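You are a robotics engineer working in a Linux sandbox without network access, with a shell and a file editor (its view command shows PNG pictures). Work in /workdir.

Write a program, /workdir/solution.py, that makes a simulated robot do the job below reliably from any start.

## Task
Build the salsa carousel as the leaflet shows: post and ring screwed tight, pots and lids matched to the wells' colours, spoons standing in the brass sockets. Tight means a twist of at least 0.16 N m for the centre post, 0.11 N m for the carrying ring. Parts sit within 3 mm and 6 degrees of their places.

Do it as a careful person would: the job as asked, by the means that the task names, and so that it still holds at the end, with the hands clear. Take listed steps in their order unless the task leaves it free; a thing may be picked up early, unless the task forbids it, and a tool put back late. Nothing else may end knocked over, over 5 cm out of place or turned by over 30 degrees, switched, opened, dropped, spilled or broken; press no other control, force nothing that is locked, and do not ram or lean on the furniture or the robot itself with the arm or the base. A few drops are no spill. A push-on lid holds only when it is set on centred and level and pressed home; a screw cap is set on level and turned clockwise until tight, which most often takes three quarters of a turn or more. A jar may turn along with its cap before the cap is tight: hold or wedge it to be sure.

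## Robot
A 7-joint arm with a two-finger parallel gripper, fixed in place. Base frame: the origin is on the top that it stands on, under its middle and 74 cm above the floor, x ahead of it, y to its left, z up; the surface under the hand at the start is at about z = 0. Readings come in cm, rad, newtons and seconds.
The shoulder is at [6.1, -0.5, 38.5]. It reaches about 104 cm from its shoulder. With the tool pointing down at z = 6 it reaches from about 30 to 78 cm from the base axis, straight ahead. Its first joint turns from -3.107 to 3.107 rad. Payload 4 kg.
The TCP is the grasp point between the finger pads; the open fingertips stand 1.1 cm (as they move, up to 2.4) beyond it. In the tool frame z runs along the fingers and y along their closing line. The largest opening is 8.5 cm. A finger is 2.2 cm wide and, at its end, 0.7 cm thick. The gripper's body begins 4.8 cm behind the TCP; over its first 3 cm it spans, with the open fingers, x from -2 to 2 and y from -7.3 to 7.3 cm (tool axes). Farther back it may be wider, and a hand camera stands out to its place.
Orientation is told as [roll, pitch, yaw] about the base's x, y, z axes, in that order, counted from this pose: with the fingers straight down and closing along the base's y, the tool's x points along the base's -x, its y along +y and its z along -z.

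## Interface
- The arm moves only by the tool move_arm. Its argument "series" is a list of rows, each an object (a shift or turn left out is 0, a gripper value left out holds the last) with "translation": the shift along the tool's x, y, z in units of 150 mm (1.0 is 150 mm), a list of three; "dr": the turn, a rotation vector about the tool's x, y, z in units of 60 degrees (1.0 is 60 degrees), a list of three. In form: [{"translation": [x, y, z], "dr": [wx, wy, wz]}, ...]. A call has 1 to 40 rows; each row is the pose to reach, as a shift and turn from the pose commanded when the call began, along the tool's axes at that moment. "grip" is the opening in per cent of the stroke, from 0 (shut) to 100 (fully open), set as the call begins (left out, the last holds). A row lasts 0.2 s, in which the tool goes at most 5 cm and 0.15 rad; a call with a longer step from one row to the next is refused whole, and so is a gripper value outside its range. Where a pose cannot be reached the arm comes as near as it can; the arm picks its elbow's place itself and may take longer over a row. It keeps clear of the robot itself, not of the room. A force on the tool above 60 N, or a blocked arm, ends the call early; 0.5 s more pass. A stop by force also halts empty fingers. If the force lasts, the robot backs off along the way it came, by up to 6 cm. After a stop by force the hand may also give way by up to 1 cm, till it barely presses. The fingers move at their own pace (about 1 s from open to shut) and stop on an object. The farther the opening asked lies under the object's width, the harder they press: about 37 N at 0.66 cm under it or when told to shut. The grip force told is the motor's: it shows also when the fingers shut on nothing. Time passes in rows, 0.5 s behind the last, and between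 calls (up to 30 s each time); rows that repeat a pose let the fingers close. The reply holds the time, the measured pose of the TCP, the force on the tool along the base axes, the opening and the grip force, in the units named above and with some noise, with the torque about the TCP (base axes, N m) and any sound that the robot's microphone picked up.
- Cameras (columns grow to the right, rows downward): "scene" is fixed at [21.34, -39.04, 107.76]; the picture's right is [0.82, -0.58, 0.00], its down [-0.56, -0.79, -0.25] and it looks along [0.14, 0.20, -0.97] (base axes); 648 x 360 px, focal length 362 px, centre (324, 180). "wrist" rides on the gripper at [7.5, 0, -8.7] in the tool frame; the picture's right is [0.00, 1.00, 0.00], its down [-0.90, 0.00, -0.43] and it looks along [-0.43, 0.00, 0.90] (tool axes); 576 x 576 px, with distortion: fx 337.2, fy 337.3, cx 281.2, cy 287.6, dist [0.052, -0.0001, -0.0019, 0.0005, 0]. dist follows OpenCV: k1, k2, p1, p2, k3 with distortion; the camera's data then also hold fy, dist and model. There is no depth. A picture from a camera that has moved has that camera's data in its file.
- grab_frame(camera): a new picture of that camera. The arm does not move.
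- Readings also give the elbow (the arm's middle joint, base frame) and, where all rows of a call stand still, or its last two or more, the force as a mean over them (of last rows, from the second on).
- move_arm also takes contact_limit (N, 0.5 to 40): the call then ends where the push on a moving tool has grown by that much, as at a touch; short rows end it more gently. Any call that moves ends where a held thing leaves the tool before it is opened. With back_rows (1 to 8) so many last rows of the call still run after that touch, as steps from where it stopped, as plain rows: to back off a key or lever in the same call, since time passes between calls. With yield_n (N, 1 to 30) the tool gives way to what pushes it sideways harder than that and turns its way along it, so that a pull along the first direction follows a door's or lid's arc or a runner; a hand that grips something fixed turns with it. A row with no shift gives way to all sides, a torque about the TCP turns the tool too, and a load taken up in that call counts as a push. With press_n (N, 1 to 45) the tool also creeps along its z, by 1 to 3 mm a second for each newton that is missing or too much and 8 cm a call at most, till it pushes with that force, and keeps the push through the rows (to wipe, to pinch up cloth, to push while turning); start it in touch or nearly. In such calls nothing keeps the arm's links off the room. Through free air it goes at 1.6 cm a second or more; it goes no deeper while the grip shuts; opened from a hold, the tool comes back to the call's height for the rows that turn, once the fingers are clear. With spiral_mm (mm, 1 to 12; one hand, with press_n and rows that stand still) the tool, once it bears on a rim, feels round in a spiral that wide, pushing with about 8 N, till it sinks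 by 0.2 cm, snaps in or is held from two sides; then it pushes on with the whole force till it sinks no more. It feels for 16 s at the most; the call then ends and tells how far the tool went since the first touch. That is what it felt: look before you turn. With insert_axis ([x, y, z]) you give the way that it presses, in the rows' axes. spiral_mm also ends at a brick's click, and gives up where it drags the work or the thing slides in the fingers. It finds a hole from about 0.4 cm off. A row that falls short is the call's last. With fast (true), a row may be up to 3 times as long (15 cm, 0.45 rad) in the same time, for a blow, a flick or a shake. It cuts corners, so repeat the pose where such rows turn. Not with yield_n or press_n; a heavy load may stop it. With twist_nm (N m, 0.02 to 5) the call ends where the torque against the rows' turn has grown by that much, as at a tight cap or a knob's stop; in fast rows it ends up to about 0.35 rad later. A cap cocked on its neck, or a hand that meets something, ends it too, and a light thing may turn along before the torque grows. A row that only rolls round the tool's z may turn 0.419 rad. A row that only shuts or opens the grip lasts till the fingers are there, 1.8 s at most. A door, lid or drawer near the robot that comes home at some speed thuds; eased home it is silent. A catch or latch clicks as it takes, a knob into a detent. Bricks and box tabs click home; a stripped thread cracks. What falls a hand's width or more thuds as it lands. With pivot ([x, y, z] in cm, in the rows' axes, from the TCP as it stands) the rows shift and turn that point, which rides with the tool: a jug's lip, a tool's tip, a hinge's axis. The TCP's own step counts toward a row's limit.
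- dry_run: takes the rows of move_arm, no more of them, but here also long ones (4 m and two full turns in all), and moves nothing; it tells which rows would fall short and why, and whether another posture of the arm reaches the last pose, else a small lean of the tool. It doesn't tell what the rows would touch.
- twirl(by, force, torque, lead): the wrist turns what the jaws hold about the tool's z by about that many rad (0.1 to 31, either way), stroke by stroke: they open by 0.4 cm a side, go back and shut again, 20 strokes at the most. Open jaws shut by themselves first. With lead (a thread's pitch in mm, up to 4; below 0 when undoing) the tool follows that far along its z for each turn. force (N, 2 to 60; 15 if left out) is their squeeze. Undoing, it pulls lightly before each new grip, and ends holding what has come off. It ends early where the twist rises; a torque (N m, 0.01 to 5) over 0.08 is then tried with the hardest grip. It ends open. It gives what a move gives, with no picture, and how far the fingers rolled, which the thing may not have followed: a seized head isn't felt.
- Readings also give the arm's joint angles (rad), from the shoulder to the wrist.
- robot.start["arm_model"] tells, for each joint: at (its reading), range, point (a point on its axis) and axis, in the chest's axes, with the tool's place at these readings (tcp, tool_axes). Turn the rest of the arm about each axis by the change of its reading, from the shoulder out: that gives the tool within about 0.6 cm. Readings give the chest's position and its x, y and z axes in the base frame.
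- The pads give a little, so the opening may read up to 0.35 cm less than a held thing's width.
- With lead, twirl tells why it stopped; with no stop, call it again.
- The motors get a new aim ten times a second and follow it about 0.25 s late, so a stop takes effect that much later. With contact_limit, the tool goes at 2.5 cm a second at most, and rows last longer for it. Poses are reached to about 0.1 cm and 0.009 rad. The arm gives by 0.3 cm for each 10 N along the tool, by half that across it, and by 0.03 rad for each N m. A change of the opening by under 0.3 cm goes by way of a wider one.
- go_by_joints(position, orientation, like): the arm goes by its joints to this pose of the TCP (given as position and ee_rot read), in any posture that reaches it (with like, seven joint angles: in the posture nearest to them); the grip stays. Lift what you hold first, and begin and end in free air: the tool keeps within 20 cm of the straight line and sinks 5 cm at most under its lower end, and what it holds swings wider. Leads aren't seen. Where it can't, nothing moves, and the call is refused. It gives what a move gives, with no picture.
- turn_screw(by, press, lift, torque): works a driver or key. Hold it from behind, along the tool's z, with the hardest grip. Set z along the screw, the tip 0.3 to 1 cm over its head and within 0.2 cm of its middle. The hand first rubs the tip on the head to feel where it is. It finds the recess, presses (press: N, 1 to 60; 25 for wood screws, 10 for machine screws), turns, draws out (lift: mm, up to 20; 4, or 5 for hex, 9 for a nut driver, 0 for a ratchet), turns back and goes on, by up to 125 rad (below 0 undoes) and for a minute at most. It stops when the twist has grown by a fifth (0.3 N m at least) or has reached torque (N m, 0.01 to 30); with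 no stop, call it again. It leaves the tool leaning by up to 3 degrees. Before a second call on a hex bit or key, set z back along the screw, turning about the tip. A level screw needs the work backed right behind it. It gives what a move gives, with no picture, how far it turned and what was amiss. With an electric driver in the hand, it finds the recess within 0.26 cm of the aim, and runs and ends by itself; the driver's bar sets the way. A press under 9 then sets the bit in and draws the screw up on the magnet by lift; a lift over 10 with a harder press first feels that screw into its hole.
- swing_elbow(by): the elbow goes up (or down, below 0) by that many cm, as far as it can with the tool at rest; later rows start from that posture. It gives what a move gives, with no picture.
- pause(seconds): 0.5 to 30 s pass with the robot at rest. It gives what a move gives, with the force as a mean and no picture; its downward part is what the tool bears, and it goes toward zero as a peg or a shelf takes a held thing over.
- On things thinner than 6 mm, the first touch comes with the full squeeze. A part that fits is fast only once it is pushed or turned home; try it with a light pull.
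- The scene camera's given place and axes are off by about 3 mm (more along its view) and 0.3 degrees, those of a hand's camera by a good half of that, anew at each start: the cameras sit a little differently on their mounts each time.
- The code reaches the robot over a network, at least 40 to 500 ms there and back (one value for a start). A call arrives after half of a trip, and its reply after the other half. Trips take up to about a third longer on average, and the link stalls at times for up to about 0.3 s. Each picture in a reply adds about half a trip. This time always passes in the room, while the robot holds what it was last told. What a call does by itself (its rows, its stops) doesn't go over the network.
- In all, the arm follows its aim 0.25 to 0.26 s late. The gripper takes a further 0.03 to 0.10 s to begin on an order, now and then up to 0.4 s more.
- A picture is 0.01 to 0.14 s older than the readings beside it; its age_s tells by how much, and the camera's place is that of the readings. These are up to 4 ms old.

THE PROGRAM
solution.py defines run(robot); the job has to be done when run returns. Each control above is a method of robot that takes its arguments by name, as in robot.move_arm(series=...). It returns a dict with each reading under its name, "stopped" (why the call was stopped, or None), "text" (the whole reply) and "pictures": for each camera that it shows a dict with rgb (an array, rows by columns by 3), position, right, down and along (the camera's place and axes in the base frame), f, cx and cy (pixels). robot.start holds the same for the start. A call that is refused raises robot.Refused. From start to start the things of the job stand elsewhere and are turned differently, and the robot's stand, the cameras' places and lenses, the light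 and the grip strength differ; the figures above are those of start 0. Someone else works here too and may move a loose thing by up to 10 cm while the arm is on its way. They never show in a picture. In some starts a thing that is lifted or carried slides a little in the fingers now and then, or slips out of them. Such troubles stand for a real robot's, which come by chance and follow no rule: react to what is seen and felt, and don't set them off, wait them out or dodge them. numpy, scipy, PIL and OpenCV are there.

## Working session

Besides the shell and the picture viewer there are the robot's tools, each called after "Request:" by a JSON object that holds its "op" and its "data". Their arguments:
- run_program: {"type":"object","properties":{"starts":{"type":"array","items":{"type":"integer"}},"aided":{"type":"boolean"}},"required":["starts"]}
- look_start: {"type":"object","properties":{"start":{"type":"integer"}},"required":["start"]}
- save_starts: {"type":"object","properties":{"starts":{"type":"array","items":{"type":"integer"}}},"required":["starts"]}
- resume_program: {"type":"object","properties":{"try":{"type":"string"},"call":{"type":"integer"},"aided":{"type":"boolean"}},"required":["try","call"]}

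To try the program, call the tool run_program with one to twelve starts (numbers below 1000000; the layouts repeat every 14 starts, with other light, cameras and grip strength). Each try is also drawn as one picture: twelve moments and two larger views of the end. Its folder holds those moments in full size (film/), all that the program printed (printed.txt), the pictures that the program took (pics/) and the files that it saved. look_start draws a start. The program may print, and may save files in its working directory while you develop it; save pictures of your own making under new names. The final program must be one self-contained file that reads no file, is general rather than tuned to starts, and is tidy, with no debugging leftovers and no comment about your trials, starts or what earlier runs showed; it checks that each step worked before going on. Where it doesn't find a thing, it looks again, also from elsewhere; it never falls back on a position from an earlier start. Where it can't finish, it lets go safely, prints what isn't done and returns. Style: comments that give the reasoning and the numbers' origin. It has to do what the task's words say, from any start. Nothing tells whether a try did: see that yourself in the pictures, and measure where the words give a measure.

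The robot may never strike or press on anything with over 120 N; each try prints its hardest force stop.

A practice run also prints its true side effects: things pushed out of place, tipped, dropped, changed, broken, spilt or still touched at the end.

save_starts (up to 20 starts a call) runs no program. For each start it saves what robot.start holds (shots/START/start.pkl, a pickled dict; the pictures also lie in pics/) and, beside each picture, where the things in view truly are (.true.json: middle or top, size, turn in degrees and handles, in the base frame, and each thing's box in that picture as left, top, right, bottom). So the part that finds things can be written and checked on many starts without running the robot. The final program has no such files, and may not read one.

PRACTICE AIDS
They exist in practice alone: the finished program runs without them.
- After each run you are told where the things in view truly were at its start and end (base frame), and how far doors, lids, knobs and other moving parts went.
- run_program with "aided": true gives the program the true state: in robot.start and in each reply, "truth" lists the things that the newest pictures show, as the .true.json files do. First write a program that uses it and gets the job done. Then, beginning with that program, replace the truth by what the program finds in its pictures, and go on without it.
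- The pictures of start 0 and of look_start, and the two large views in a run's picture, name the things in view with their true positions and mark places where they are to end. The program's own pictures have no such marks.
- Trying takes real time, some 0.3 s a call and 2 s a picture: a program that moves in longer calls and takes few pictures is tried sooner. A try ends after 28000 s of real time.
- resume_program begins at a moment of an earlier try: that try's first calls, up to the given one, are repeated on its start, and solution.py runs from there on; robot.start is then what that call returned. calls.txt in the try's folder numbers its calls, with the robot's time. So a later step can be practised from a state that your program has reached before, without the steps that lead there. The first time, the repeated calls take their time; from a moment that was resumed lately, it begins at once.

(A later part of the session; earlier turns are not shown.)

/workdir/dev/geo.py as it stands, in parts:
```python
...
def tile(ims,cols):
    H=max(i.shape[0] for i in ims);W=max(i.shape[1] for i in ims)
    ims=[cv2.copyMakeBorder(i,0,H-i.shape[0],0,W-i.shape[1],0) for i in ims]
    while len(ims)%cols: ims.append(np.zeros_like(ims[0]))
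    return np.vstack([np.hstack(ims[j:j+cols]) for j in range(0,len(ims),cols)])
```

Request:
{"op": "run_program", "data": {"starts": [3000,3001,3002,3003,3004,3005,3006,3007,3008,3009,3010,3011], "aided": false}}

```text
start 3000: the program ran to its end; ended at 791 s after 477 calls; force stops 0; side effects: none; picture: runs/037_start3000/film.png
truly, at the start (base frame, cm): carousel foot middle [30.2, 26.6, 3.9], turned 17.0 degrees; turntable middle [4.9, 27.8, 1.9], turned 2.0 degrees; salsa pot middle [55.5, 18.3, 2.6], turned 61.0 degrees; pot lid middle [65.5, 35.0, 1.7], turned 70.0 degrees; salsa spoon middle [45.8, 38.1, 6.0], turned 8.0 degrees; salsa pot middle [65.4, 21.0, 2.6], turned 95.0 degrees; pot lid middle [46.0, 27.9, 1.7], turned 83.0 degrees; salsa spoon middle [51.8, 39.0, 6.0], turned 8.0 degrees; salsa pot middle [45.6, 19.2, 2.6], turned 76.0 degrees; pot lid middle [54.3, 30.7, 1.7], turned 87.0 degrees; salsa spoon middle [57.7, 39.9, 6.0], turned 8.0 degrees; centre post middle [29.6, 41.6, 4.8], turned 97.0 degrees; carrying ring middle [37.0, 40.7, 2.7], turned -7.0 degrees; spoon block middle [51.8, 39.0, 1.5], turned 8.0 degrees; salsa carousel leaflet middle [28.8, 56.3, 13.3], turned 2.0 degrees
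truly, at the end (base frame, cm): carousel foot middle [30.2, 26.6, 3.9], turned 17.0 degrees; turntable middle [30.2, 26.6, 4.7], turned -29.0 degrees; salsa pot middle [24.1, 26.5, 6.2], turned -148.0 degrees; pot lid middle [24.1, 26.5, 9.9], turned -34.0 degrees; salsa spoon middle [26.5, 32.9, 9.6], turned -149.0 degrees; salsa pot middle [33.5, 21.2, 6.2], turned 66.0 degrees; pot lid middle [33.4, 21.2, 9.9], turned 9.0 degrees; salsa spoon middle [26.6, 20.1, 9.6], turned -30.0 degrees; salsa pot middle [33.2, 32.0, 6.2], turned 107.0 degrees; pot lid middle [33.3, 32.0, 9.9], turned 133.0 degrees; salsa spoon middle [37.6, 26.7, 9.6], turned 90.0 degrees; centre post middle [30.2, 26.6, 11.3], turned -133.0 degrees; carrying ring middle [30.2, 26.6, 17.7], turned -26.0 degrees; salsa carousel leaflet middle [28.8, 56.3, 13.3], turned 2.0 degrees; spoon block middle [51.8, 39.0, 1.5], turned 9.0 degrees
centre post: tight at 0.21 N m
carrying ring: tight at 0.16 N m
The carousel is built.

start 3001: the program ran to its end; ended at 846 s after 501 calls; force stops 0; side effects: none; picture: runs/037_start3001/film.png
truly, at the start (base frame, cm): carousel foot middle [29.0, 24.6, 3.9], turned 3.0 degrees; bearing ring middle [19.5, 41.3, 0.5], turned 85.0 degrees; turntable middle [4.2, 29.6, 1.9], turned 7.0 degrees; salsa pot middle [50.8, 6.9, 2.6], turned 99.0 degrees; pot lid middle [68.9, 29.4, 1.7], turned 79.0 degrees; salsa spoon middle [52.2, 38.0, 6.0], turned 17.0 degrees; salsa pot middle [54.4, 20.5, 2.6], turned 104.0 degrees; pot lid middle [42.6, 23.2, 1.7], turned 88.0 degrees; salsa spoon middle [58.0, 39.7, 6.0], turned 17.0 degrees; salsa pot middle [36.7, 10.0, 2.6], turned 80.0 degrees; pot lid middle [52.1, 29.6, 1.7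], turned 109.0 degrees; salsa spoon middle [63.7, 41.4, 6.0], turned 17.0 degrees; centre post middle [26.2, 38.2, 4.8], turned 59.0 degrees; carrying ring middle [45.8, 37.8, 2.7], turned -21.0 degrees; salsa carousel leaflet middle [23.7, 55.7, 13.3], turned 0.0 degrees; spoon block middle [58.0, 39.7, 1.5], turned 17.0 degrees
truly, at the end (base frame, cm): turntable middle [29.0, 24.5, 4.7], turned -46.0 degrees; salsa pot middle [23.0, 26.2, 6.2], turned -112.0 degrees; pot lid middle [23.1, 26.2, 9.9], turned -27.0 degrees; salsa spoon middle [27.2, 31.7, 9.6], turned -166.0 degrees; salsa pot middle [30.4, 18.5, 6.2], turned 14.0 degrees; pot lid middle [30.4, 18.5, 9.9], turned 12.0 degrees; salsa spoon middle [23.6, 19.4, 9.6], turned -46.0 degrees; salsa pot middle [33.5, 28.8, 6.2], turned 95.0 degrees; pot lid middle [33.4, 28.8, 9.9], turned 168.0 degrees; salsa spoon middle [36.1, 22.5, 9.6], turned 75.0 degrees; centre post middle [29.0, 24.6, 11.3], turned 158.0 degrees; carrying ring middle [29.0, 24.6, 17.7], turned -25.0 degrees; salsa carousel leaflet middle [23.7, 55.7, 13.3], turned 0.0 degrees
centre post: tight at 0.21 N m
carrying ring: tight at 0.16 N m
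The carousel is built.

start 3002: the program ran to its end; ended at 957 s after 529 calls; force stops 0; side effects: none; picture: runs/037_start3002/film.png
truly, at the start (base frame, cm): carousel foot middle [30.5, 23.6, 3.9], turned 3.0 degrees; bearing ring middle [19.6, 37.5, 0.5], turned 112.0 degrees; turntable middle [3.0, 28.2, 1.9], turned 0.0 degrees; salsa pot middle [55.2, 14.1, 2.6], turned 65.0 degrees; pot lid middle [68.3, 31.6, 1.7], turned 88.0 degrees; salsa spoon middle [48.3, 38.1, 6.0], turned 10.0 degrees; salsa pot middle [65.5, 20.5, 2.6], turned 74.0 degrees; pot lid middle [45.8, 22.1, 1.7], turned 93.0 degrees; salsa spoon middle [54.2, 39.1, 6.0], turned 10.0 degrees; salsa pot middle [33.5, 9.4, 2.6], turned 105.0 degrees; pot lid middle [55.4, 27.5, 1.7], turned 90.0 degrees; salsa spoon middle [60.1, 40.1, 6.0], turned 10.0 degrees; centre post middle [18.2, 26.9, 4.8], turned 85.0 degrees; carrying ring middle [39.3, 36.2, 2.7], turned -27.0 degrees; salsa carousel leaflet middle [39.6, 55.4, 13.3], turned -1.0 degrees; spoon block middle [54.2, 39.1, 1.5], turned 10.0 degrees
truly, at the end (base frame, cm): turntable middle [30.6, 23.5, 4.7], turned -47.0 degrees; salsa pot middle [24.8, 25.3, 6.2], turned -147.0 degrees; pot lid middle [24.8, 25.3, 9.9], turned -20.0 degrees; salsa spoon middle [28.9, 30.8, 9.6], turned -166.0 degrees; salsa pot middle [32.0, 17.5, 6.2], turned 43.0 degrees; pot lid middle [32.1, 17.5, 9.9], turned -14.0 degrees; salsa spoon middle [25.2, 18.5, 9.6], turned -47.0 degrees; salsa pot middle [35.1, 27.7, 6.2], turned 133.0 degrees; pot lid middle [35.1, 27.7, 9.9], turned 102.0 degrees; salsa spoon middle [37.7, 21.4, 9.6], turned 73.0 degrees; centre post middle [30.6, 23.5, 11.3], turned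 -179.0 degrees; carrying ring middle [30.6, 23.5, 17.7], turned -23.0 degrees; salsa carousel leaflet middle [39.6, 55.4, 13.3], turned -1.0 degrees; spoon block middle [54.2, 39.0, 1.5], turned 10.0 degrees
centre post: tight at 0.21 N m
carrying ring: tight at 0.16 N m
yellow pot: the yellow pot is not where it was
The carousel is built.

start 3003: the program ran to its end; ended at 1129 s after 644 calls; force stops 0; side effects: none; picture: runs/037_start3003/film.png
truly, at the start (base frame, cm): carousel foot middle [28.5, 25.0, 3.9], turned -5.0 degrees; bearing ring middle [21.6, 39.8, 0.5], turned 94.0 degrees; turntable middle [2.9, 31.4, 1.9], turned 20.0 degrees; salsa pot middle [52.6, 13.3, 2.6], turned 86.0 degrees; pot lid middle [67.1, 34.4, 1.7], turned 100.0 degrees; salsa spoon middle [45.7, 40.4, 6.0], turned 2.0 degrees; salsa pot middle [63.3, 17.9, 2.6], turned 121.0 degrees; pot lid middle [45.4, 29.6, 1.7], turned 85.0 degrees; salsa spoon middle [51.7, 40.6, 6.0], turned 2.0 degrees; salsa pot middle [44.4, 14.7, 2.6], turned 105.0 degrees; pot lid middle [57.8, 32.3, 1.7], turned 89.0 degrees; salsa spoon middle [57.7, 40.9, 6.0], turned 2.0 degrees; centre post middle [29.3, 41.4, 4.8], turned 98.0 degrees; carrying ring middle [38.9, 39.7, 2.7], turned -2.0 degrees; salsa carousel leaflet middle [37.2, 55.3, 13.3], turned 0.0 degrees; taco shell middle [-17.0, 39.5, 3.1], turned 0.0 degrees
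truly, at the end (base frame, cm): turntable middle [28.5, 25.0, 4.7], turned -29.0 degrees; salsa pot middle [22.3, 25.0, 6.2], turned -138.0 degrees; pot lid middle [22.4, 25.1, 9.9], turned -4.0 degrees; salsa spoon middle [24.8, 31.4, 9.6], turned -150.0 degrees; salsa pot middle [31.7, 19.7, 6.2], turned 1.0 degrees; pot lid middle [31.6, 19.8, 9.9], turned 10.0 degrees; salsa spoon middle [24.8, 18.6, 9.6], turned -30.0 degrees; salsa pot middle [31.6, 30.4, 6.2], turned 151.0 degrees; pot lid middle [31.6, 30.3, 9.9], turned 150.0 degrees; salsa spoon middle [35.9, 25.1, 9.6], turned 91.0 degrees; centre post middle [28.5, 25.0, 11.3], turned -133.0 degrees; carrying ring middle [28.5, 25.0, 17.7], turned -22.0 degrees; salsa carousel leaflet middle [37.2, 55.3, 13.3], turned 0.0 degrees; spoon block middle [51.6, 40.6, 1.5], turned 2.0 degrees
centre post: tight at 0.22 N m
carrying ring: tight at 0.15 N m
spoon 2: it slipped out of the fingers
spoon 2: it slipped out of the fingers
spoon 3: it slipped out of the fingers
The carousel is built.

start 3004: the program ran to its end; ended at 983 s after 508 calls; force stops 0; side effects: none; picture: runs/037_start3004/film.png
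truly, at the start (base frame, cm): carousel foot middle [29.4, 23.8, 3.9], turned 3.0 degrees; bearing ring middle [19.0, 38.6, 0.5], turned 103.0 degrees; turntable middle [2.3, 32.0, 1.9], turned 5.0 degrees; salsa pot middle [54.2, 14.5, 2.6], turned 107.0 degrees; pot lid middle [64.0, 37.9, 1.7], turned 103.0 degrees; salsa spoon middle [40.9, 36.9, 6.0], turned 6.0 degrees; salsa pot middle [64.0, 17.9, 2.6], turned 103.0 degrees; pot lid middle [45.9, 27.0, 1.7], turned 99.0 degrees; salsa spoon middle [46.9, 37.6, 6.0], turned 6.0 degrees; salsa pot middle [41.9, 8.8, 2.6], turned 110.0 degrees; pot lid middle [58.9, 27.8, 1.7], turned 104.0 degrees; salsa spoon middle [52.8, 38.3, 6.0], turned 6.0 degrees; centre post middle [27.8, 41.8, 4.8], turned 92.0 degrees; carrying ring middle [33.2, 37.6, 2.7], turned -2.0 degrees; spoon block middle [46.9, 37.6, 1.5], turned 6.0 degrees
truly, at the end (base frame, cm): turntable middle [29.5, 23.8, 4.7], turned -29.0 degrees; salsa pot middle [23.3, 23.7, 6.2], turned -102.0 degrees; pot lid middle [23.4, 23.8, 9.9], turned -30.0 degrees; salsa spoon middle [25.7, 30.2, 9.6], turned -149.0 degrees; salsa pot middle [32.7, 18.5, 6.2], turned -15.0 degrees; pot lid middle [32.7, 18.6, 9.9], turned 24.0 degrees; salsa spoon middle [26.0, 17.3, 9.6], turned -29.0 degrees; salsa pot middle [32.4, 29.3, 6.2], turned 156.0 degrees; pot lid middle [32.4, 29.3, 9.9], turned 135.0 degrees; salsa spoon middle [36.8, 24.0, 9.6], turned 90.0 degrees; centre post middle [29.5, 23.8, 11.3], turned 162.0 degrees; carrying ring middle [29.5, 23.8, 17.7], turned -26.0 degrees; spoon block middle [46.9, 37.6, 1.5], turned 6.0 degrees; salsa carousel leaflet middle [29.4, 55.8, 13.3], turned 1.0 degrees
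centre post: tight at 0.21 N m
carrying ring: tight at 0.16 N m
The carousel is built.

start 3005: the program ran to its end; ended at 929 s after 517 calls; force stops 0; side effects: none; picture: runs/037_start3005/film.png
truly, at the start (base frame, cm): carousel foot middle [29.5, 24.7, 3.9], turned -6.0 degrees; bearing ring middle [21.5, 38.8, 0.5], turned 99.0 degrees; turntable middle [4.9, 33.0, 1.9], turned 5.0 degrees; salsa pot middle [53.1, 21.4, 2.6], turned 82.0 degrees; pot lid middle [66.9, 27.9, 1.7], turned 62.0 degrees; salsa spoon middle [50.8, 39.0, 6.0], turned 6.0 degrees; salsa pot middle [62.8, 11.5, 2.6], turned 123.0 degrees; pot lid middle [44.8, 22.3, 1.7], turned 99.0 degrees; salsa spoon middle [56.8, 39.6, 6.0], turned 6.0 degrees; salsa pot middle [34.2, 8.5, 2.6], turned 78.0 degrees; pot lid middle [49.1, 31.0, 1.7], turned 84.0 degrees; salsa spoon middle [62.8, 40.2, 6.0], turned 6.0 degrees; centre post middle [33.6, 42.9, 4.8], turned 99.0 degrees; carrying ring middle [42.1, 39.1, 2.7], turned -35.0 degrees; salsa carousel leaflet middle [32.6, 56.0, 13.3], turned -1.0 degrees; spoon block middle [56.8, 39.6, 1.5], turned 6.0 degrees
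truly, at the end (base frame, cm): turntable middle [29.6, 24.8, 4.7], turned -46.0 degrees; salsa pot middle [23.6, 26.6, 6.2], turned -145.0 degrees; pot lid middle [23.7, 26.5, 9.9], turned -59.0 degrees; salsa spoon middle [27.8, 32.0, 9.6], turned -166.0 degrees; salsa pot middle [30.9, 18.8, 6.2], turned 45.0 degrees; pot lid middle [31.0, 18.8, 9.9], turned -5.0 degrees; salsa spoon middle [24.3, 19.6, 9.6], turned -47.0 degrees; salsa pot middle [34.1, 29.0, 6.2], turned 109.0 degrees; pot lid middle [34.1, 29.0, 9.9], turned 157.0 degrees; salsa spoon middle [36.7, 22.7, 9.6], turned 74.0 degrees; centre post middle [29.6, 24.7, 11.3], turned -124.0 degrees; carrying ring middle [29.6, 24.7, 17.7], turned -22.0 degrees; salsa carousel leaflet middle [32.6, 56.0, 13.3], turned -1.0 degrees; spoon block middle [56.8, 39.6, 1.5], turned 6.0 degrees
centre post: tight at 0.24 N m
carrying ring: tight at 0.16 N m
yellow pot: it slipped out of the fingers
The carousel is built.

start 3006: the program ran to its end; ended at 927 s after 505 calls; force stops 0; side effects: none; picture: runs/037_start3006/film.png
truly, at the start (base frame, cm): carousel foot middle [32.0, 27.4, 3.9], turned -3.0 degrees; turntable middle [2.6, 31.2, 1.9], turned -18.0 degrees; salsa pot middle [46.7, 8.5, 2.6], turned 100.0 degrees; pot lid middle [68.0, 33.4, 1.7], turned 123.0 degrees; salsa spoon middle [47.5, 40.2, 6.0], turned 9.0 degrees; salsa pot middle [58.5, 18.1, 2.6], turned 82.0 degrees; pot lid middle [45.3, 31.8, 1.7], turned 84.0 degrees; salsa spoon middle [53.5, 41.2, 6.0], turned 9.0 degrees; salsa pot middle [49.6, 20.8, 2.6], turned 74.0 degrees; pot lid middle [54.5, 32.2, 1.7], turned 91.0 degrees; salsa spoon middle [59.4, 42.2, 6.0], turned 9.0 degrees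; centre post middle [18.4, 34.0, 4.8], turned 77.0 degrees; carrying ring middle [39.3, 39.9, 2.7], turned -5.0 degrees; spoon block middle [53.5, 41.2, 1.5], turned 9.0 degrees; salsa carousel leaflet middle [31.0, 55.7, 13.3], turned 1.0 degrees
truly, at the end (base frame, cm): turntable middle [32.0, 27.4, 4.7], turned -43.0 degrees; salsa pot middle [26.0, 28.9, 6.2], turned -115.0 degrees; pot lid middle [26.0, 28.8, 9.9], turned 19.0 degrees; salsa spoon middle [29.9, 34.6, 9.6], turned -164.0 degrees; salsa pot middle [33.8, 21.6, 6.2], turned -7.0 degrees; pot lid middle [33.8, 21.7, 9.9], turned 10.0 degrees; salsa spoon middle [27.0, 22.0, 9.6], turned -44.0 degrees; salsa pot middle [36.3, 32.0, 6.2], turned 90.0 degrees; pot lid middle [36.3, 32.1, 9.9], turned 121.0 degrees; salsa spoon middle [39.2, 25.8, 9.6], turned 76.0 degrees; centre post middle [32.0, 27.4, 11.3], turned 153.0 degrees; carrying ring middle [32.0, 27.4, 17.7], turned -24.0 degrees; salsa carousel leaflet middle [31.0, 55.7, 13.3], turned 1.0 degrees; spoon block middle [53.5, 41.3, 1.5], turned 9.0 degrees
centre post: tight at 0.21 N m
carrying ring: tight at 0.16 N m
The carousel is built.

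start 3007: the program ran to its end; ended at 943 s after 542 calls; force stops 0; side effects: none; picture: runs/037_start3007/film.png
truly, at the start (base frame, cm): carousel foot middle [29.2, 25.2, 3.9], turned 20.0 degrees; bearing ring middle [20.0, 41.5, 0.5], turned 90.0 degrees; turntable middle [4.1, 33.2, 1.9], turned 6.0 degrees; salsa pot middle [54.9, 15.5, 2.6], turned 70.0 degrees; pot lid middle [68.4, 31.4, 1.7], turned 87.0 degrees; salsa spoon middle [52.8, 38.8, 6.0], turned 9.0 degrees; salsa pot middle [63.6, 17.0, 2.6], turned 95.0 degrees; pot lid middle [45.7, 29.4, 1.7], turned 89.0 degrees; salsa spoon middle [58.7, 39.8, 6.0], turned 9.0 degrees; salsa pot middle [45.2, 19.5, 2.6], turned 92.0 degrees; pot lid middle [58.4, 31.4, 1.7], turned 103.0 degrees; salsa spoon middle [64.7, 40.8, 6.0], turned 9.0 degrees; centre post middle [29.9, 40.2, 4.8], turned 56.0 degrees; carrying ring middle [43.7, 37.8, 2.7], turned 15.0 degrees
truly, at the end (base frame, cm): turntable middle [29.2, 25.2, 4.7], turned -45.0 degrees; salsa pot middle [23.2, 26.9, 6.2], turned -117.0 degrees; pot lid middle [23.3, 26.8, 9.9], turned -19.0 degrees; salsa spoon middle [27.3, 32.4, 9.6], turned -165.0 degrees; salsa pot middle [30.8, 19.3, 6.2], turned -21.0 degrees; pot lid middle [30.8, 19.4, 9.9], turned 2.0 degrees; salsa spoon middle [23.9, 20.0, 9.6], turned -45.0 degrees; salsa pot middle [33.6, 29.6, 6.2], turned 107.0 degrees; pot lid middle [33.7, 29.7, 9.9], turned 163.0 degrees; salsa spoon middle [36.4, 23.4, 9.6], turned 75.0 degrees; centre post middle [29.2, 25.2, 11.3], turned 155.0 degrees; carrying ring middle [29.2, 25.2, 17.7], turned -24.0 degrees; salsa carousel leaflet middle [29.0, 55.6, 13.3], turned -1.0 degrees
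centre post: tight at 0.22 N m
carrying ring: tight at 0.16 N m
red pot: it slipped out of the fingers
The carousel is built.

start 3008: the program ran to its end; ended at 785 s after 487 calls; force stops 0; side effects: none; picture: runs/037_start3008/film.png
truly, at the start (base frame, cm): carousel foot middle [29.7, 26.2, 3.9], turned -25.0 degrees; bearing ring middle [20.7, 41.8, 0.5], turned 90.0 degrees; turntable middle [5.8, 32.2, 1.9], turned 0.0 degrees; salsa pot middle [53.0, 16.0, 2.6], turned 77.0 degrees; pot lid middle [63.1, 21.2, 1.7], turned 93.0 degrees; salsa spoon middle [49.9, 37.9, 6.0], turned 0.0 degrees; salsa pot middle [63.3, 8.4, 2.6], turned 108.0 degrees; pot lid middle [45.3, 31.1, 1.7], turned 88.0 degrees; salsa spoon middle [55.9, 37.9, 6.0], turned 0.0 degrees; salsa pot middle [35.1, 7.4, 2.6], turned 107.0 degrees; pot lid middle [53.4, 29.0, 1.7], turned 84.0 degrees; salsa spoon middle [61.9, 38.0, 6.0], turned 0.0 degrees; centre post middle [27.5, 40.8, 4.8], turned 88.0 degrees; carrying ring middle [35.5, 40.1, 2.7], turned -3.0 degrees; spoon block middle [55.9, 37.9, 1.5], turned 0.0 degrees
truly, at the end (base frame, cm): turntable middle [29.8, 26.2, 4.7], turned -13.0 degrees; salsa pot middle [23.9, 24.3, 6.2], turned -132.0 degrees; pot lid middle [24.0, 24.3, 9.9], turned -100.0 degrees; salsa spoon middle [24.4, 31.2, 9.6], turned -133.0 degrees; salsa pot middle [34.3, 22.0, 6.2], turned 51.0 degrees; pot lid middle [34.3, 22.0, 9.9], turned 105.0 degrees; salsa spoon middle [28.1, 19.0, 9.6], turned -14.0 degrees; salsa pot middle [31.2, 32.2, 6.2], turned 169.0 degrees; pot lid middle [31.2, 32.2, 9.9], turned 155.0 degrees; salsa spoon middle [36.8, 28.4, 9.6], turned 107.0 degrees; centre post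 middle [29.8, 26.2, 11.3], turned -159.0 degrees; carrying ring middle [29.8, 26.2, 17.7], turned 159.0 degrees; salsa carousel leaflet middle [30.9, 56.2, 13.3], turned 1.0 degrees; spoon block middle [56.1, 38.0, 1.5], turned 0.0 degrees
centre post: tight at 0.23 N m
carrying ring: tight at 0.14 N m
The carousel is built.

start 3009: the program ran to its end; ended at 849 s after 480 calls; force stops 0; side effects: none; picture: runs/037_start3009/film.png
truly, at the start (base frame, cm): carousel foot middle [27.9, 27.9, 3.9], turned -5.0 degrees; bearing ring middle [21.0, 41.9, 0.5], turned 93.0 degrees; turntable middle [3.1, 29.3, 1.9], turned -6.0 degrees; salsa pot middle [46.6, 11.3, 2.6], turned 102.0 degrees; pot lid middle [68.1, 30.6, 1.7], turned 109.0 degrees; salsa pot middle [62.7, 20.6, 2.6], turned 125.0 degrees; pot lid middle [41.7, 26.0, 1.7], turned 91.0 degrees; salsa pot middle [37.7, 9.5, 2.6], turned 70.0 degrees; pot lid middle [52.4, 21.9, 1.7], turned 123.0 degrees; salsa spoon middle [60.4, 38.9, 6.0], turned 13.0 degrees; centre post middle [28.3, 42.0, 4.8], turned 89.0 degrees; carrying ring middle [33.8, 42.8, 2.7], turned -11.0 degrees
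truly, at the end (base frame, cm): turntable middle [27.9, 28.0, 4.7], turned -45.0 degrees; salsa pot middle [22.0, 29.6, 6.2], turned -107.0 degrees; pot lid middle [21.9, 29.5, 9.9], turned 4.0 degrees; salsa spoon middle [26.0, 35.1, 9.6], turned -164.0 degrees; salsa pot middle [29.5, 22.0, 6.2], turned 5.0 degrees; pot lid middle [29.5, 21.9, 9.9], turned 17.0 degrees; salsa spoon middle [22.7, 22.7, 9.6], turned -45.0 degrees; salsa pot middle [32.3, 32.5, 6.2], turned 99.0 degrees; pot lid middle [32.3, 32.4, 9.9], turned 138.0 degrees; salsa spoon middle [35.1, 26.2, 9.6], turned 75.0 degrees; centre post middle [27.9, 28.0, 11.3], turned 168.0 degrees; carrying ring middle [27.9, 28.0, 17.7], turned 172.0 degrees; salsa carousel leaflet middle [24.5, 56.6, 13.3], turned 0.0 degrees; spoon block middle [54.5, 37.6, 1.5], turned 13.0 degrees
centre post: tight at 0.26 N m
carrying ring: tight at 0.15 N m
The carousel is built.

start 3010: the program ran to its end; ended at 861 s after 511 calls; force stops 0; side effects: none; picture: runs/037_start3010/film.png
truly, at the start (base frame, cm): carousel foot middle [36.0, -5.9, 3.9], turned -35.0 degrees; bearing ring middle [42.1, 13.7, 0.5], turned 63.0 degrees; turntable middle [24.0, 18.0, 1.9], turned -42.0 degrees; salsa pot middle [39.2, -31.3, 2.6], turned 49.0 degrees; pot lid middle [56.7, -33.5, 1.7], turned 63.0 degrees; salsa spoon middle [61.5, -8.2, 6.0], turned -19.0 degrees; salsa pot middle [49.7, -40.4, 2.6], turned 15.0 degrees; pot lid middle [51.9, -12.6, 1.7], turned 27.0 degrees; salsa spoon middle [67.1, -10.1, 6.0], turned -19.0 degrees; salsa pot middle [46.3, -21.2, 2.6], turned 41.0 degrees; pot lid middle [59.9, -18.5, 1.7], turned 50.0 degrees; salsa spoon middle [72.8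, -12.1, 6.0], turned -19.0 degrees; centre post middle [45.9, 6.9, 4.8], turned 49.0 degrees; carrying ring middle [52.4, 1.5, 2.7], turned -74.0 degrees; spoon block middle [67.1, -10.1, 1.5], turned -19.0 degrees; salsa carousel leaflet middle [55.4, 22.6, 13.3], turned -45.0 degrees
truly, at the end (base frame, cm): turntable middle [36.0, -5.8, 4.7], turned -90.0 degrees; salsa pot middle [32.9, -0.6, 6.2], turned -160.0 degrees; pot lid middle [32.9, -0.6, 9.9], turned -161.0 degrees; salsa spoon middle [39.7, -12.2, 9.6], turned 30.0 degrees; salsa pot middle [32.9, -11.1, 6.2], turned -43.0 degrees; pot lid middle [33.0, -11.1, 9.9], turned -61.0 degrees; salsa spoon middle [28.6, -5.8, 9.6], turned -90.0 degrees; salsa pot middle [42.2, -5.8, 6.2], turned 75.0 degrees; pot lid middle [42.1, -5.7, 9.9], turned 65.0 degrees; salsa spoon middle [39.7, 0.6, 9.6], turned 151.0 degrees; centre post middle [36.0, -5.9, 11.3], turned 135.0 degrees; carrying ring middle [36.0, -5.9, 17.7], turned 97.0 degrees; salsa carousel leaflet middle [55.4, 22.6, 13.3], turned -45.0 degrees; spoon block middle [67.1, -10.1, 1.5], turned -19.0 degrees
centre post: tight at 0.21 N m
carrying ring: tight at 0.15 N m
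spoon 3: it keeps changing its place
The carousel is built.

start 3011: the program ran to its end; ended at 846 s after 532 calls; force stops 0; side effects: none; picture: runs/037_start3011/film.png
truly, at the start (base frame, cm): carousel foot middle [29.5, 24.9, 3.9], turned -1.0 degrees; bearing ring middle [20.2, 39.5, 0.5], turned 80.0 degrees; turntable middle [4.2, 32.6, 1.9], turned 6.0 degrees; salsa pot middle [55.6, 18.6, 2.6], turned 74.0 degrees; pot lid middle [64.8, 29.2, 1.7], turned 92.0 degrees; salsa spoon middle [45.1, 36.8, 6.0], turned 3.0 degrees; salsa pot middle [66.1, 16.0, 2.6], turned 88.0 degrees; pot lid middle [44.6, 29.1, 1.7], turned 98.0 degrees; salsa spoon middle [51.1, 37.1, 6.0], turned 3.0 degrees; salsa pot middle [44.6, 19.0, 2.6], turned 53.0 degrees; pot lid middle [56.3, 28.4, 1.7], turned 80.0 degrees; salsa spoon middle [57.0, 37.5, 6.0], turned 3.0 degrees; centre post middle [30.1, 41.4, 4.8], turned 66.0 degrees; carrying ring middle [38.1, 42.4, 2.7], turned 5.0 degrees
truly, at the end (base frame, cm): turntable middle [29.6, 24.9, 4.7], turned -30.0 degrees; salsa pot middle [23.4, 24.9, 6.2], turned -136.0 degrees; pot lid middle [23.5, 24.9, 9.9], turned -42.0 degrees; salsa spoon middle [25.8, 31.3, 9.6], turned -150.0 degrees; salsa pot middle [32.6, 19.7, 6.2], turned 73.0 degrees; pot lid middle [32.7, 19.7, 9.9], turned 69.0 degrees; salsa spoon middle [25.9, 18.4, 9.6], turned -30.0 degrees; salsa pot middle [32.6, 30.2, 6.2], turned 100.0 degrees; pot lid middle [32.6, 30.3, 9.9], turned 140.0 degrees; salsa spoon middle [37.0, 25.0, 9.6], turned 90.0 degrees; centre post middle [29.5, 24.9, 11.3], turned -167.0 degrees; carrying ring middle [29.5, 24.9, 17.7], turned -24.0 degrees; salsa carousel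 leaflet middle [32.5, 55.6, 13.3], turned 2.0 degrees; spoon block middle [50.9, 37.2, 1.5], turned 3.0 degrees
centre post: tight at 0.23 N m
carrying ring: tight at 0.15 N m
yellow pot: the yellow pot is not where it was
The carousel is built.
```

```bash
cd /workdir && cp solution.py dev/solution_037.py && cat dev/ends.py && python dev/ends.py 037_ && ls runs/037_start3003 runs/037_start3003/film && head -c 1500 runs/037_start3003/calls.txt && echo && grep -c . runs/037_start3003/calls.txt && grep -i -n "thud\|crack\|click\|sound" runs/037_start30*/calls.txt | head -30; cat runs/037_start3003/printed.txt
```

```text
import sys,glob,cv2,numpy as np,os
sys.path.insert(0,'/workdir/dev')
from geo import tile
ims=[]
for d in sorted(glob.glob('/workdir/runs/'+sys.argv[1]+'*')):
    f=sorted(glob.glob(d+'/pics/*wrist.png'),key=lambda s:int(os.path.basename(s).split('_')[0]))[-2]
    im=cv2.imread(f)[::-1,::-1][170:520,120:470].copy(); cv2.putText(im,d.split('start')[1],(4,20),0,0.7,(255,0,0),2); ims.append(im)
cv2.imwrite('/tmp/a.png',tile(ims,4))
runs/037_start3003:
calls.txt
film
film.png
pics
printed.txt
solution.py

runs/037_start3003/film:
00_0s.png
01_65s.png
02_88s.png
03_134s.png
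04_186s.png
05_271s.png
06_336s.png
07_461s.png
08_638s.png
09_864s.png
10_982s.png
11_1129s.png
1 1.4 s move_arm
2 2.2 s move_arm
3 5.8 s move_arm
4 5.8 s grab_frame
5 7.7 s move_arm
6 7.8 s grab_frame
7 9.6 s move_arm
8 9.6 s grab_frame
9 11.6 s move_arm
10 11.7 s grab_frame
11 13.5 s move_arm
12 13.5 s grab_frame
13 15.4 s move_arm
14 15.4 s grab_frame
15 21.2 s move_arm
16 22.0 s move_arm
17 22.0 s grab_frame
18 27.1 s move_arm
19 27.9 s move_arm
20 27.9 s grab_frame
21 28.9 s move_arm
22 33.5 s move_arm
23 33.5 s grab_frame
24 64.7 s move_arm
25 68.1 s move_arm
26 71.5 s move_arm
27 72.4 s move_arm
28 72.5 s grab_frame
29 73.5 s move_arm
30 75.5 s move_arm
31 75.6 s grab_frame
32 77.3 s move_arm
33 78.1 s move_arm
34 79.0 s move_arm
35 81.5 s move_arm
36 81.6 s grab_frame
37 83.2 s move_arm
38 87.3 s move_arm
39 88.2 s move_arm
40 89.4 s move_arm
41 89.5 s grab_frame
42 90.6 s move_arm
43 95.0 s move_arm
44 95.0 s grab_frame
45 98.4 s move_arm
46 98.4 s grab_frame
47 102.2 s move_arm
48 102.2 s grab_frame
49 105.5 s move_arm
50 105.6 s grab_frame
51 107.0 s move_arm
52 110.2 s move_arm
53 111.0 s move_arm
54 111.1 s grab_frame
55 112.2 s move_arm
56 114.2 s move_arm
57 114.2 s grab_frame
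58 117.7 s move_arm
59 118.5 s move_arm
60 119.7 s move_arm
61 120.6 s move_arm
62 122.2 s move_arm
63 123.2 s move_arm
64 126.6 s move_arm
65 126.7 s grab_frame
66 128.4 s move_arm
67 129.2 s move_arm
68 130.0 s move_arm
69 133.6 s move_arm
70 134.5 s move_arm
71 135.7 s move_arm
72 135.8 s grab_frame
73 137.4 s move_arm
74 138.2 s move_arm
75 139.8 s move_arm
76 140.6 s move_arm
7
644
centre post: tight at 0.22 N m
carrying ring: tight at 0.15 N m
spoon 2: it slipped out of the fingers
spoon 2: it slipped out of the fingers
spoon 3: it slipped out of the fingers
The carousel is built.
```

```bash
cd /workdir && cat > /tmp/m.py <<'E'
import numpy as np
# true end places as told by run 037: turntable x,y,yaw ; pots ; lids ; spoons(x,y,yaw) ; post ; ring
D={
3000:((30.2,26.6,-29),[(24.1,26.5),(33.5,21.2),(33.2,32.0)],[(24.1,26.5),(33.4,21.2),(33.3,32.0)],[(26.5,32.9,-149),(26.6,20.1,-30),(37.6,26.7,90)],(30.2,26.6)),
3001:((29.0,24.5,-46),[(23.0,26.2),(30.4,18.5),(33.5,28.8)],[(23.1,26.2),(30.4,18.5),(33.4,28.8)],[(27.2,31.7,-166),(23.6,19.4,-46),(36.1,22.5,75)],(29.0,24.6)),
3002:((30.6,23.5,-47),[(24.8,25.3),(32.0,17.5),(35.1,27.7)],[(24.8,25.3),(32.1,17.5),(35.1,27.7)],[(28.9,30.8,-166),(25.2,18.5,-47),(37.7,21.4,73)],(30.6,23.5)),
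3003:((28.5,25.0,-29),[(22.3,25.0),(31.7,19.7),(31.6,30.4)],[(22.4,25.1),(31.6,19.8),(31.6,30.3)],[(24.8,31.4,-150),(24.8,18.6,-30),(35.9,25.1,91)],(28.5,25.0)),
3004:((29.5,23.8,-29),[(23.3,23.7),(32.7,18.5),(32.4,29.3)],[(23.4,23.8),(32.7,18.6),(32.4,29.3)],[(25.7,30.2,-149),(26.0,17.3,-29),(36.8,24.0,90)],(29.5,23.8)),
3005:((29.6,24.8,-46),[(23.6,26.6),(30.9,18.8),(34.1,29.0)],[(23.7,26.5),(31.0,18.8),(34.1,29.0)],[(27.8,32.0,-166),(24.3,19.6,-47),(36.7,22.7,74)],(29.6,24.7)),
3006:((32.0,27.4,-43),[(26.0,28.9),(33.8,21.6),(36.3,32.0)],[(26.0,28.8),(33.8,21.7),(36.3,32.1)],[(29.9,34.6,-164),(27.0,22.0,-44),(39.2,25.8,76)],(32.0,27.4)),
3007:((29.2,25.2,-45),[(23.2,26.9),(30.8,19.3),(33.6,29.6)],[(23.3,26.8),(30.8,19.4),(33.7,29.7)],[(27.3,32.4,-165),(23.9,20.0,-45),(36.4,23.4,75)],(29.2,25.2)),
3008:((29.8,26.2,-13),[(23.9,24.3),(34.3,22.0),(31.2,32.2)],[(24.0,24.3),(34.3,22.0),(31.2,32.2)],[(24.4,31.2,-133),(28.1,19.0,-14),(36.8,28.4,107)],(29.8,26.2)),
3009:((27.9,28.0,-45),[(22.0,29.6),(29.5,22.0),(32.3,32.5)],[(21.9,29.5),(29.5,21.9),(32.3,32.4)],[(26.0,35.1,-164),(22.7,22.7,-45),(35.1,26.2,75)],(27.9,28.0)),
3010:((36.0,-5.8,-90),[(32.9,-0.6),(32.9,-11.1),(42.2,-5.8)],[(32.9,-0.6),(33.0,-11.1),(42.1,-5.7)],[(39.7,-12.2,30),(28.6,-5.8,-90),(39.7,0.6,151)],(36.0,-5.9)),
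3011:((29.6,24.9,-30),[(23.4,24.9),(32.6,19.7),(32.6,30.2)],[(23.5,24.9),(32.7,19.7),(32.6,30.3)],[(25.8,31.3,-150),(25.9,18.4,-30),(37.0,25.0,90)],(29.5,24.9)),
}
for s,(t,pots,lids,sp,post) in D.items():
    c=np.array(t[:2]); a=np.radians(t[2]+90+np.arange(3)*120)
    wells=c+6.2*np.c_[np.cos(a),np.sin(a)]; b=a+np.pi/3; socks=c+7.4*np.c_[np.cos(b),np.sin(b)]
    f=lambda P,Q:max(np.linalg.norm(Q-np.array(p[:2]),axis=1).min() for p in P)*10
    print(s,'pots %.1f lids %.1f spoons %.1f post %.1f mm'%(f(pots,wells),f(lids,wells),f(sp,socks),10*np.linalg.norm(c-post)),'spoon turn',max(abs((p[2]-t[2]+60)%120-60) for p in sp))
E
python /tmp/m.py
```

```text
3000 pots 1.4 lids 1.0 spoons 1.2 post 0.0 mm spoon turn 1
3001 pots 1.0 lids 1.0 spoons 0.9 post 1.0 mm spoon turn 1
3002 pots 1.3 lids 1.3 spoons 1.0 post 0.0 mm spoon turn 1
3003 pots 1.1 lids 2.3 spoons 1.3 post 0.0 mm spoon turn 1
3004 pots 1.3 lids 1.5 spoons 1.2 post 0.0 mm spoon turn 1
3005 pots 2.0 lids 1.1 spoons 0.6 post 1.0 mm spoon turn 1
3006 pots 1.3 lids 2.3 spoons 1.4 post 0.0 mm spoon turn 1
3007 pots 1.0 lids 1.9 spoons 1.3 post 0.0 mm spoon turn 0
3008 pots 0.9 lids 1.6 spoons 0.8 post 0.0 mm spoon turn 1
3009 pots 1.2 lids 1.1 spoons 1.3 post 0.0 mm spoon turn 1
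3010 pots 1.7 lids 1.7 spoons 0.1 post 1.0 mm spoon turn 1
3011 pots 2.0 lids 1.7 spoons 1.0 post 1.0 mm spoon turn 0
```

View /tmp/a.png

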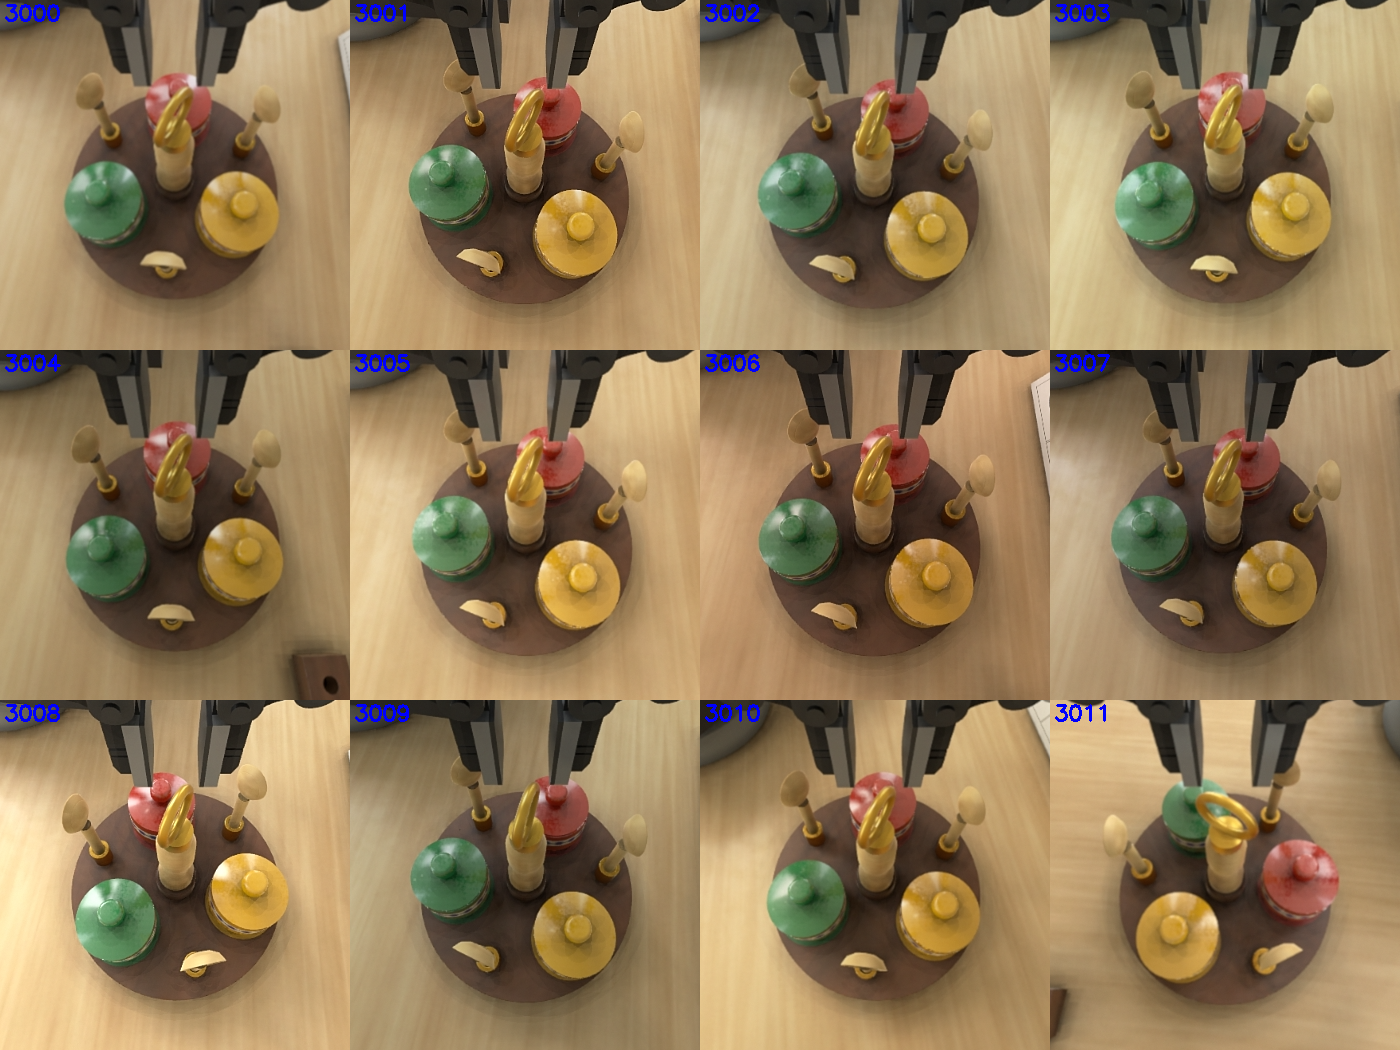

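View /workdir/runs/037_start3003/film.png

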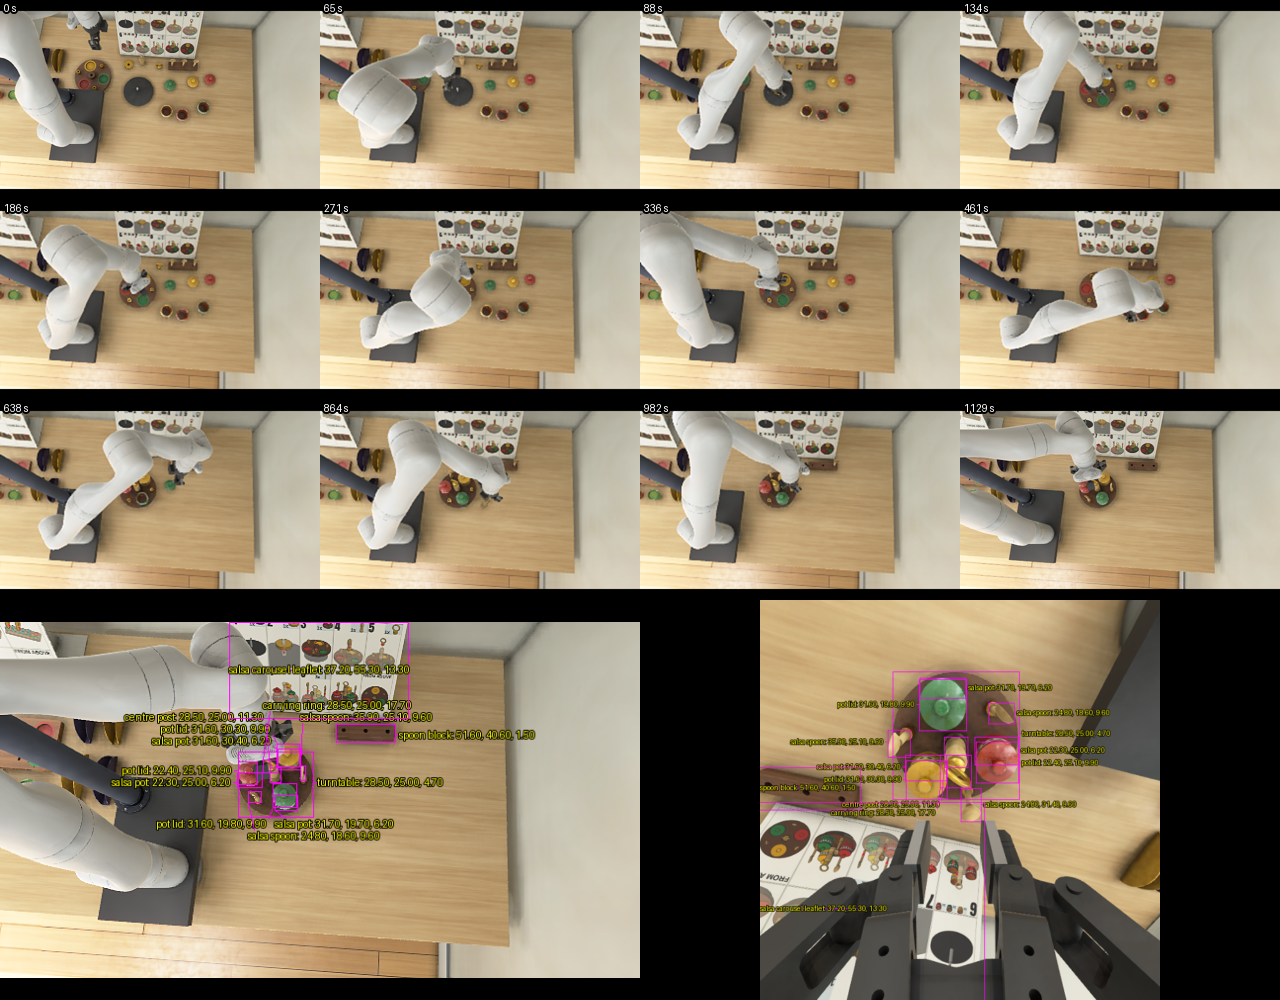

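```bash
cd /workdir && for s in 3002 3010 3011; do echo $s; ls runs/037_start$s/pics | grep wrist.png | sort -n | sed 's/_wrist.png//' | tr '\n' ' '; echo; done
cat > /tmp/v.py <<'E'
import sys,glob,cv2,os
sys.path.insert(0,'/workdir/dev')
from geo import tile
def pics(s): return sorted(glob.glob('/workdir/runs/037_start%s/pics/*wrist.png'%s),key=lambda s:int(os.path.basename(s).split('_')[0]))
def mk(items,out,n,size):
    ims=[]
    for s,f in items:
        im=cv2.resize(cv2.imread(f),(size,size),interpolation=cv2.INTER_AREA); cv2.putText(im,'%s %s'%(s,os.path.basename(f)[:4]),(4,20),0,0.6,(255,0,0),2); ims.append(im)
    cv2.imwrite(out,tile(ims,n))
mk([(3010,f) for f in pics(3010)[-22:-4]],'/tmp/b.png',6,280)
mk([(s,f) for s in (3002,3011,3005,3007) for f in pics(s)[(28 if s!=3007 else 32):][:16]],'/tmp/c.png',8,210)
E
python /tmp/v.py
```

```text
3002
000 005 007 009 012 014 018 022 026 032 035 044 053 057 059 062 064 071 074 084 094 100 103 111 202 209 212 220 314 318 321 327 329 331 333 335 340 343 349 356 361 365 373 380 387 390 396 403 409 412 418 424 427 429 432 434 438 441 449 457 462 465 472 479 482 485 487 489 493 497 500 509 515 518 520 522 524 530 532 535 541 548 552 554 558 565 570 573 575 577 579 
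3010
000 005 007 009 012 014 019 023 027 033 036 043 052 056 058 061 063 068 072 081 090 095 099 104 195 202 205 213 305 309 312 319 326 331 334 344 351 357 360 368 375 380 383 391 398 401 403 405 407 412 415 421 428 434 437 443 450 453 455 457 460 463 466 473 480 485 488 496 503 508 511 515 518 521 526 529 533 536 542 549 552 554 556 558 
3011
000 007 010 012 014 017 019 021 026 030 034 041 044 053 061 065 067 070 072 078 082 091 099 105 108 116 202 209 212 218 309 314 319 324 326 328 330 333 337 340 346 353 359 362 369 376 383 386 393 399 405 408 414 421 424 426 428 431 436 439 448 454 457 459 461 463 467 471 478 485 488 492 495 503 510 513 516 519 525 533 538 543 546 554 560 563 565 567 569 572 574 576 578 
```

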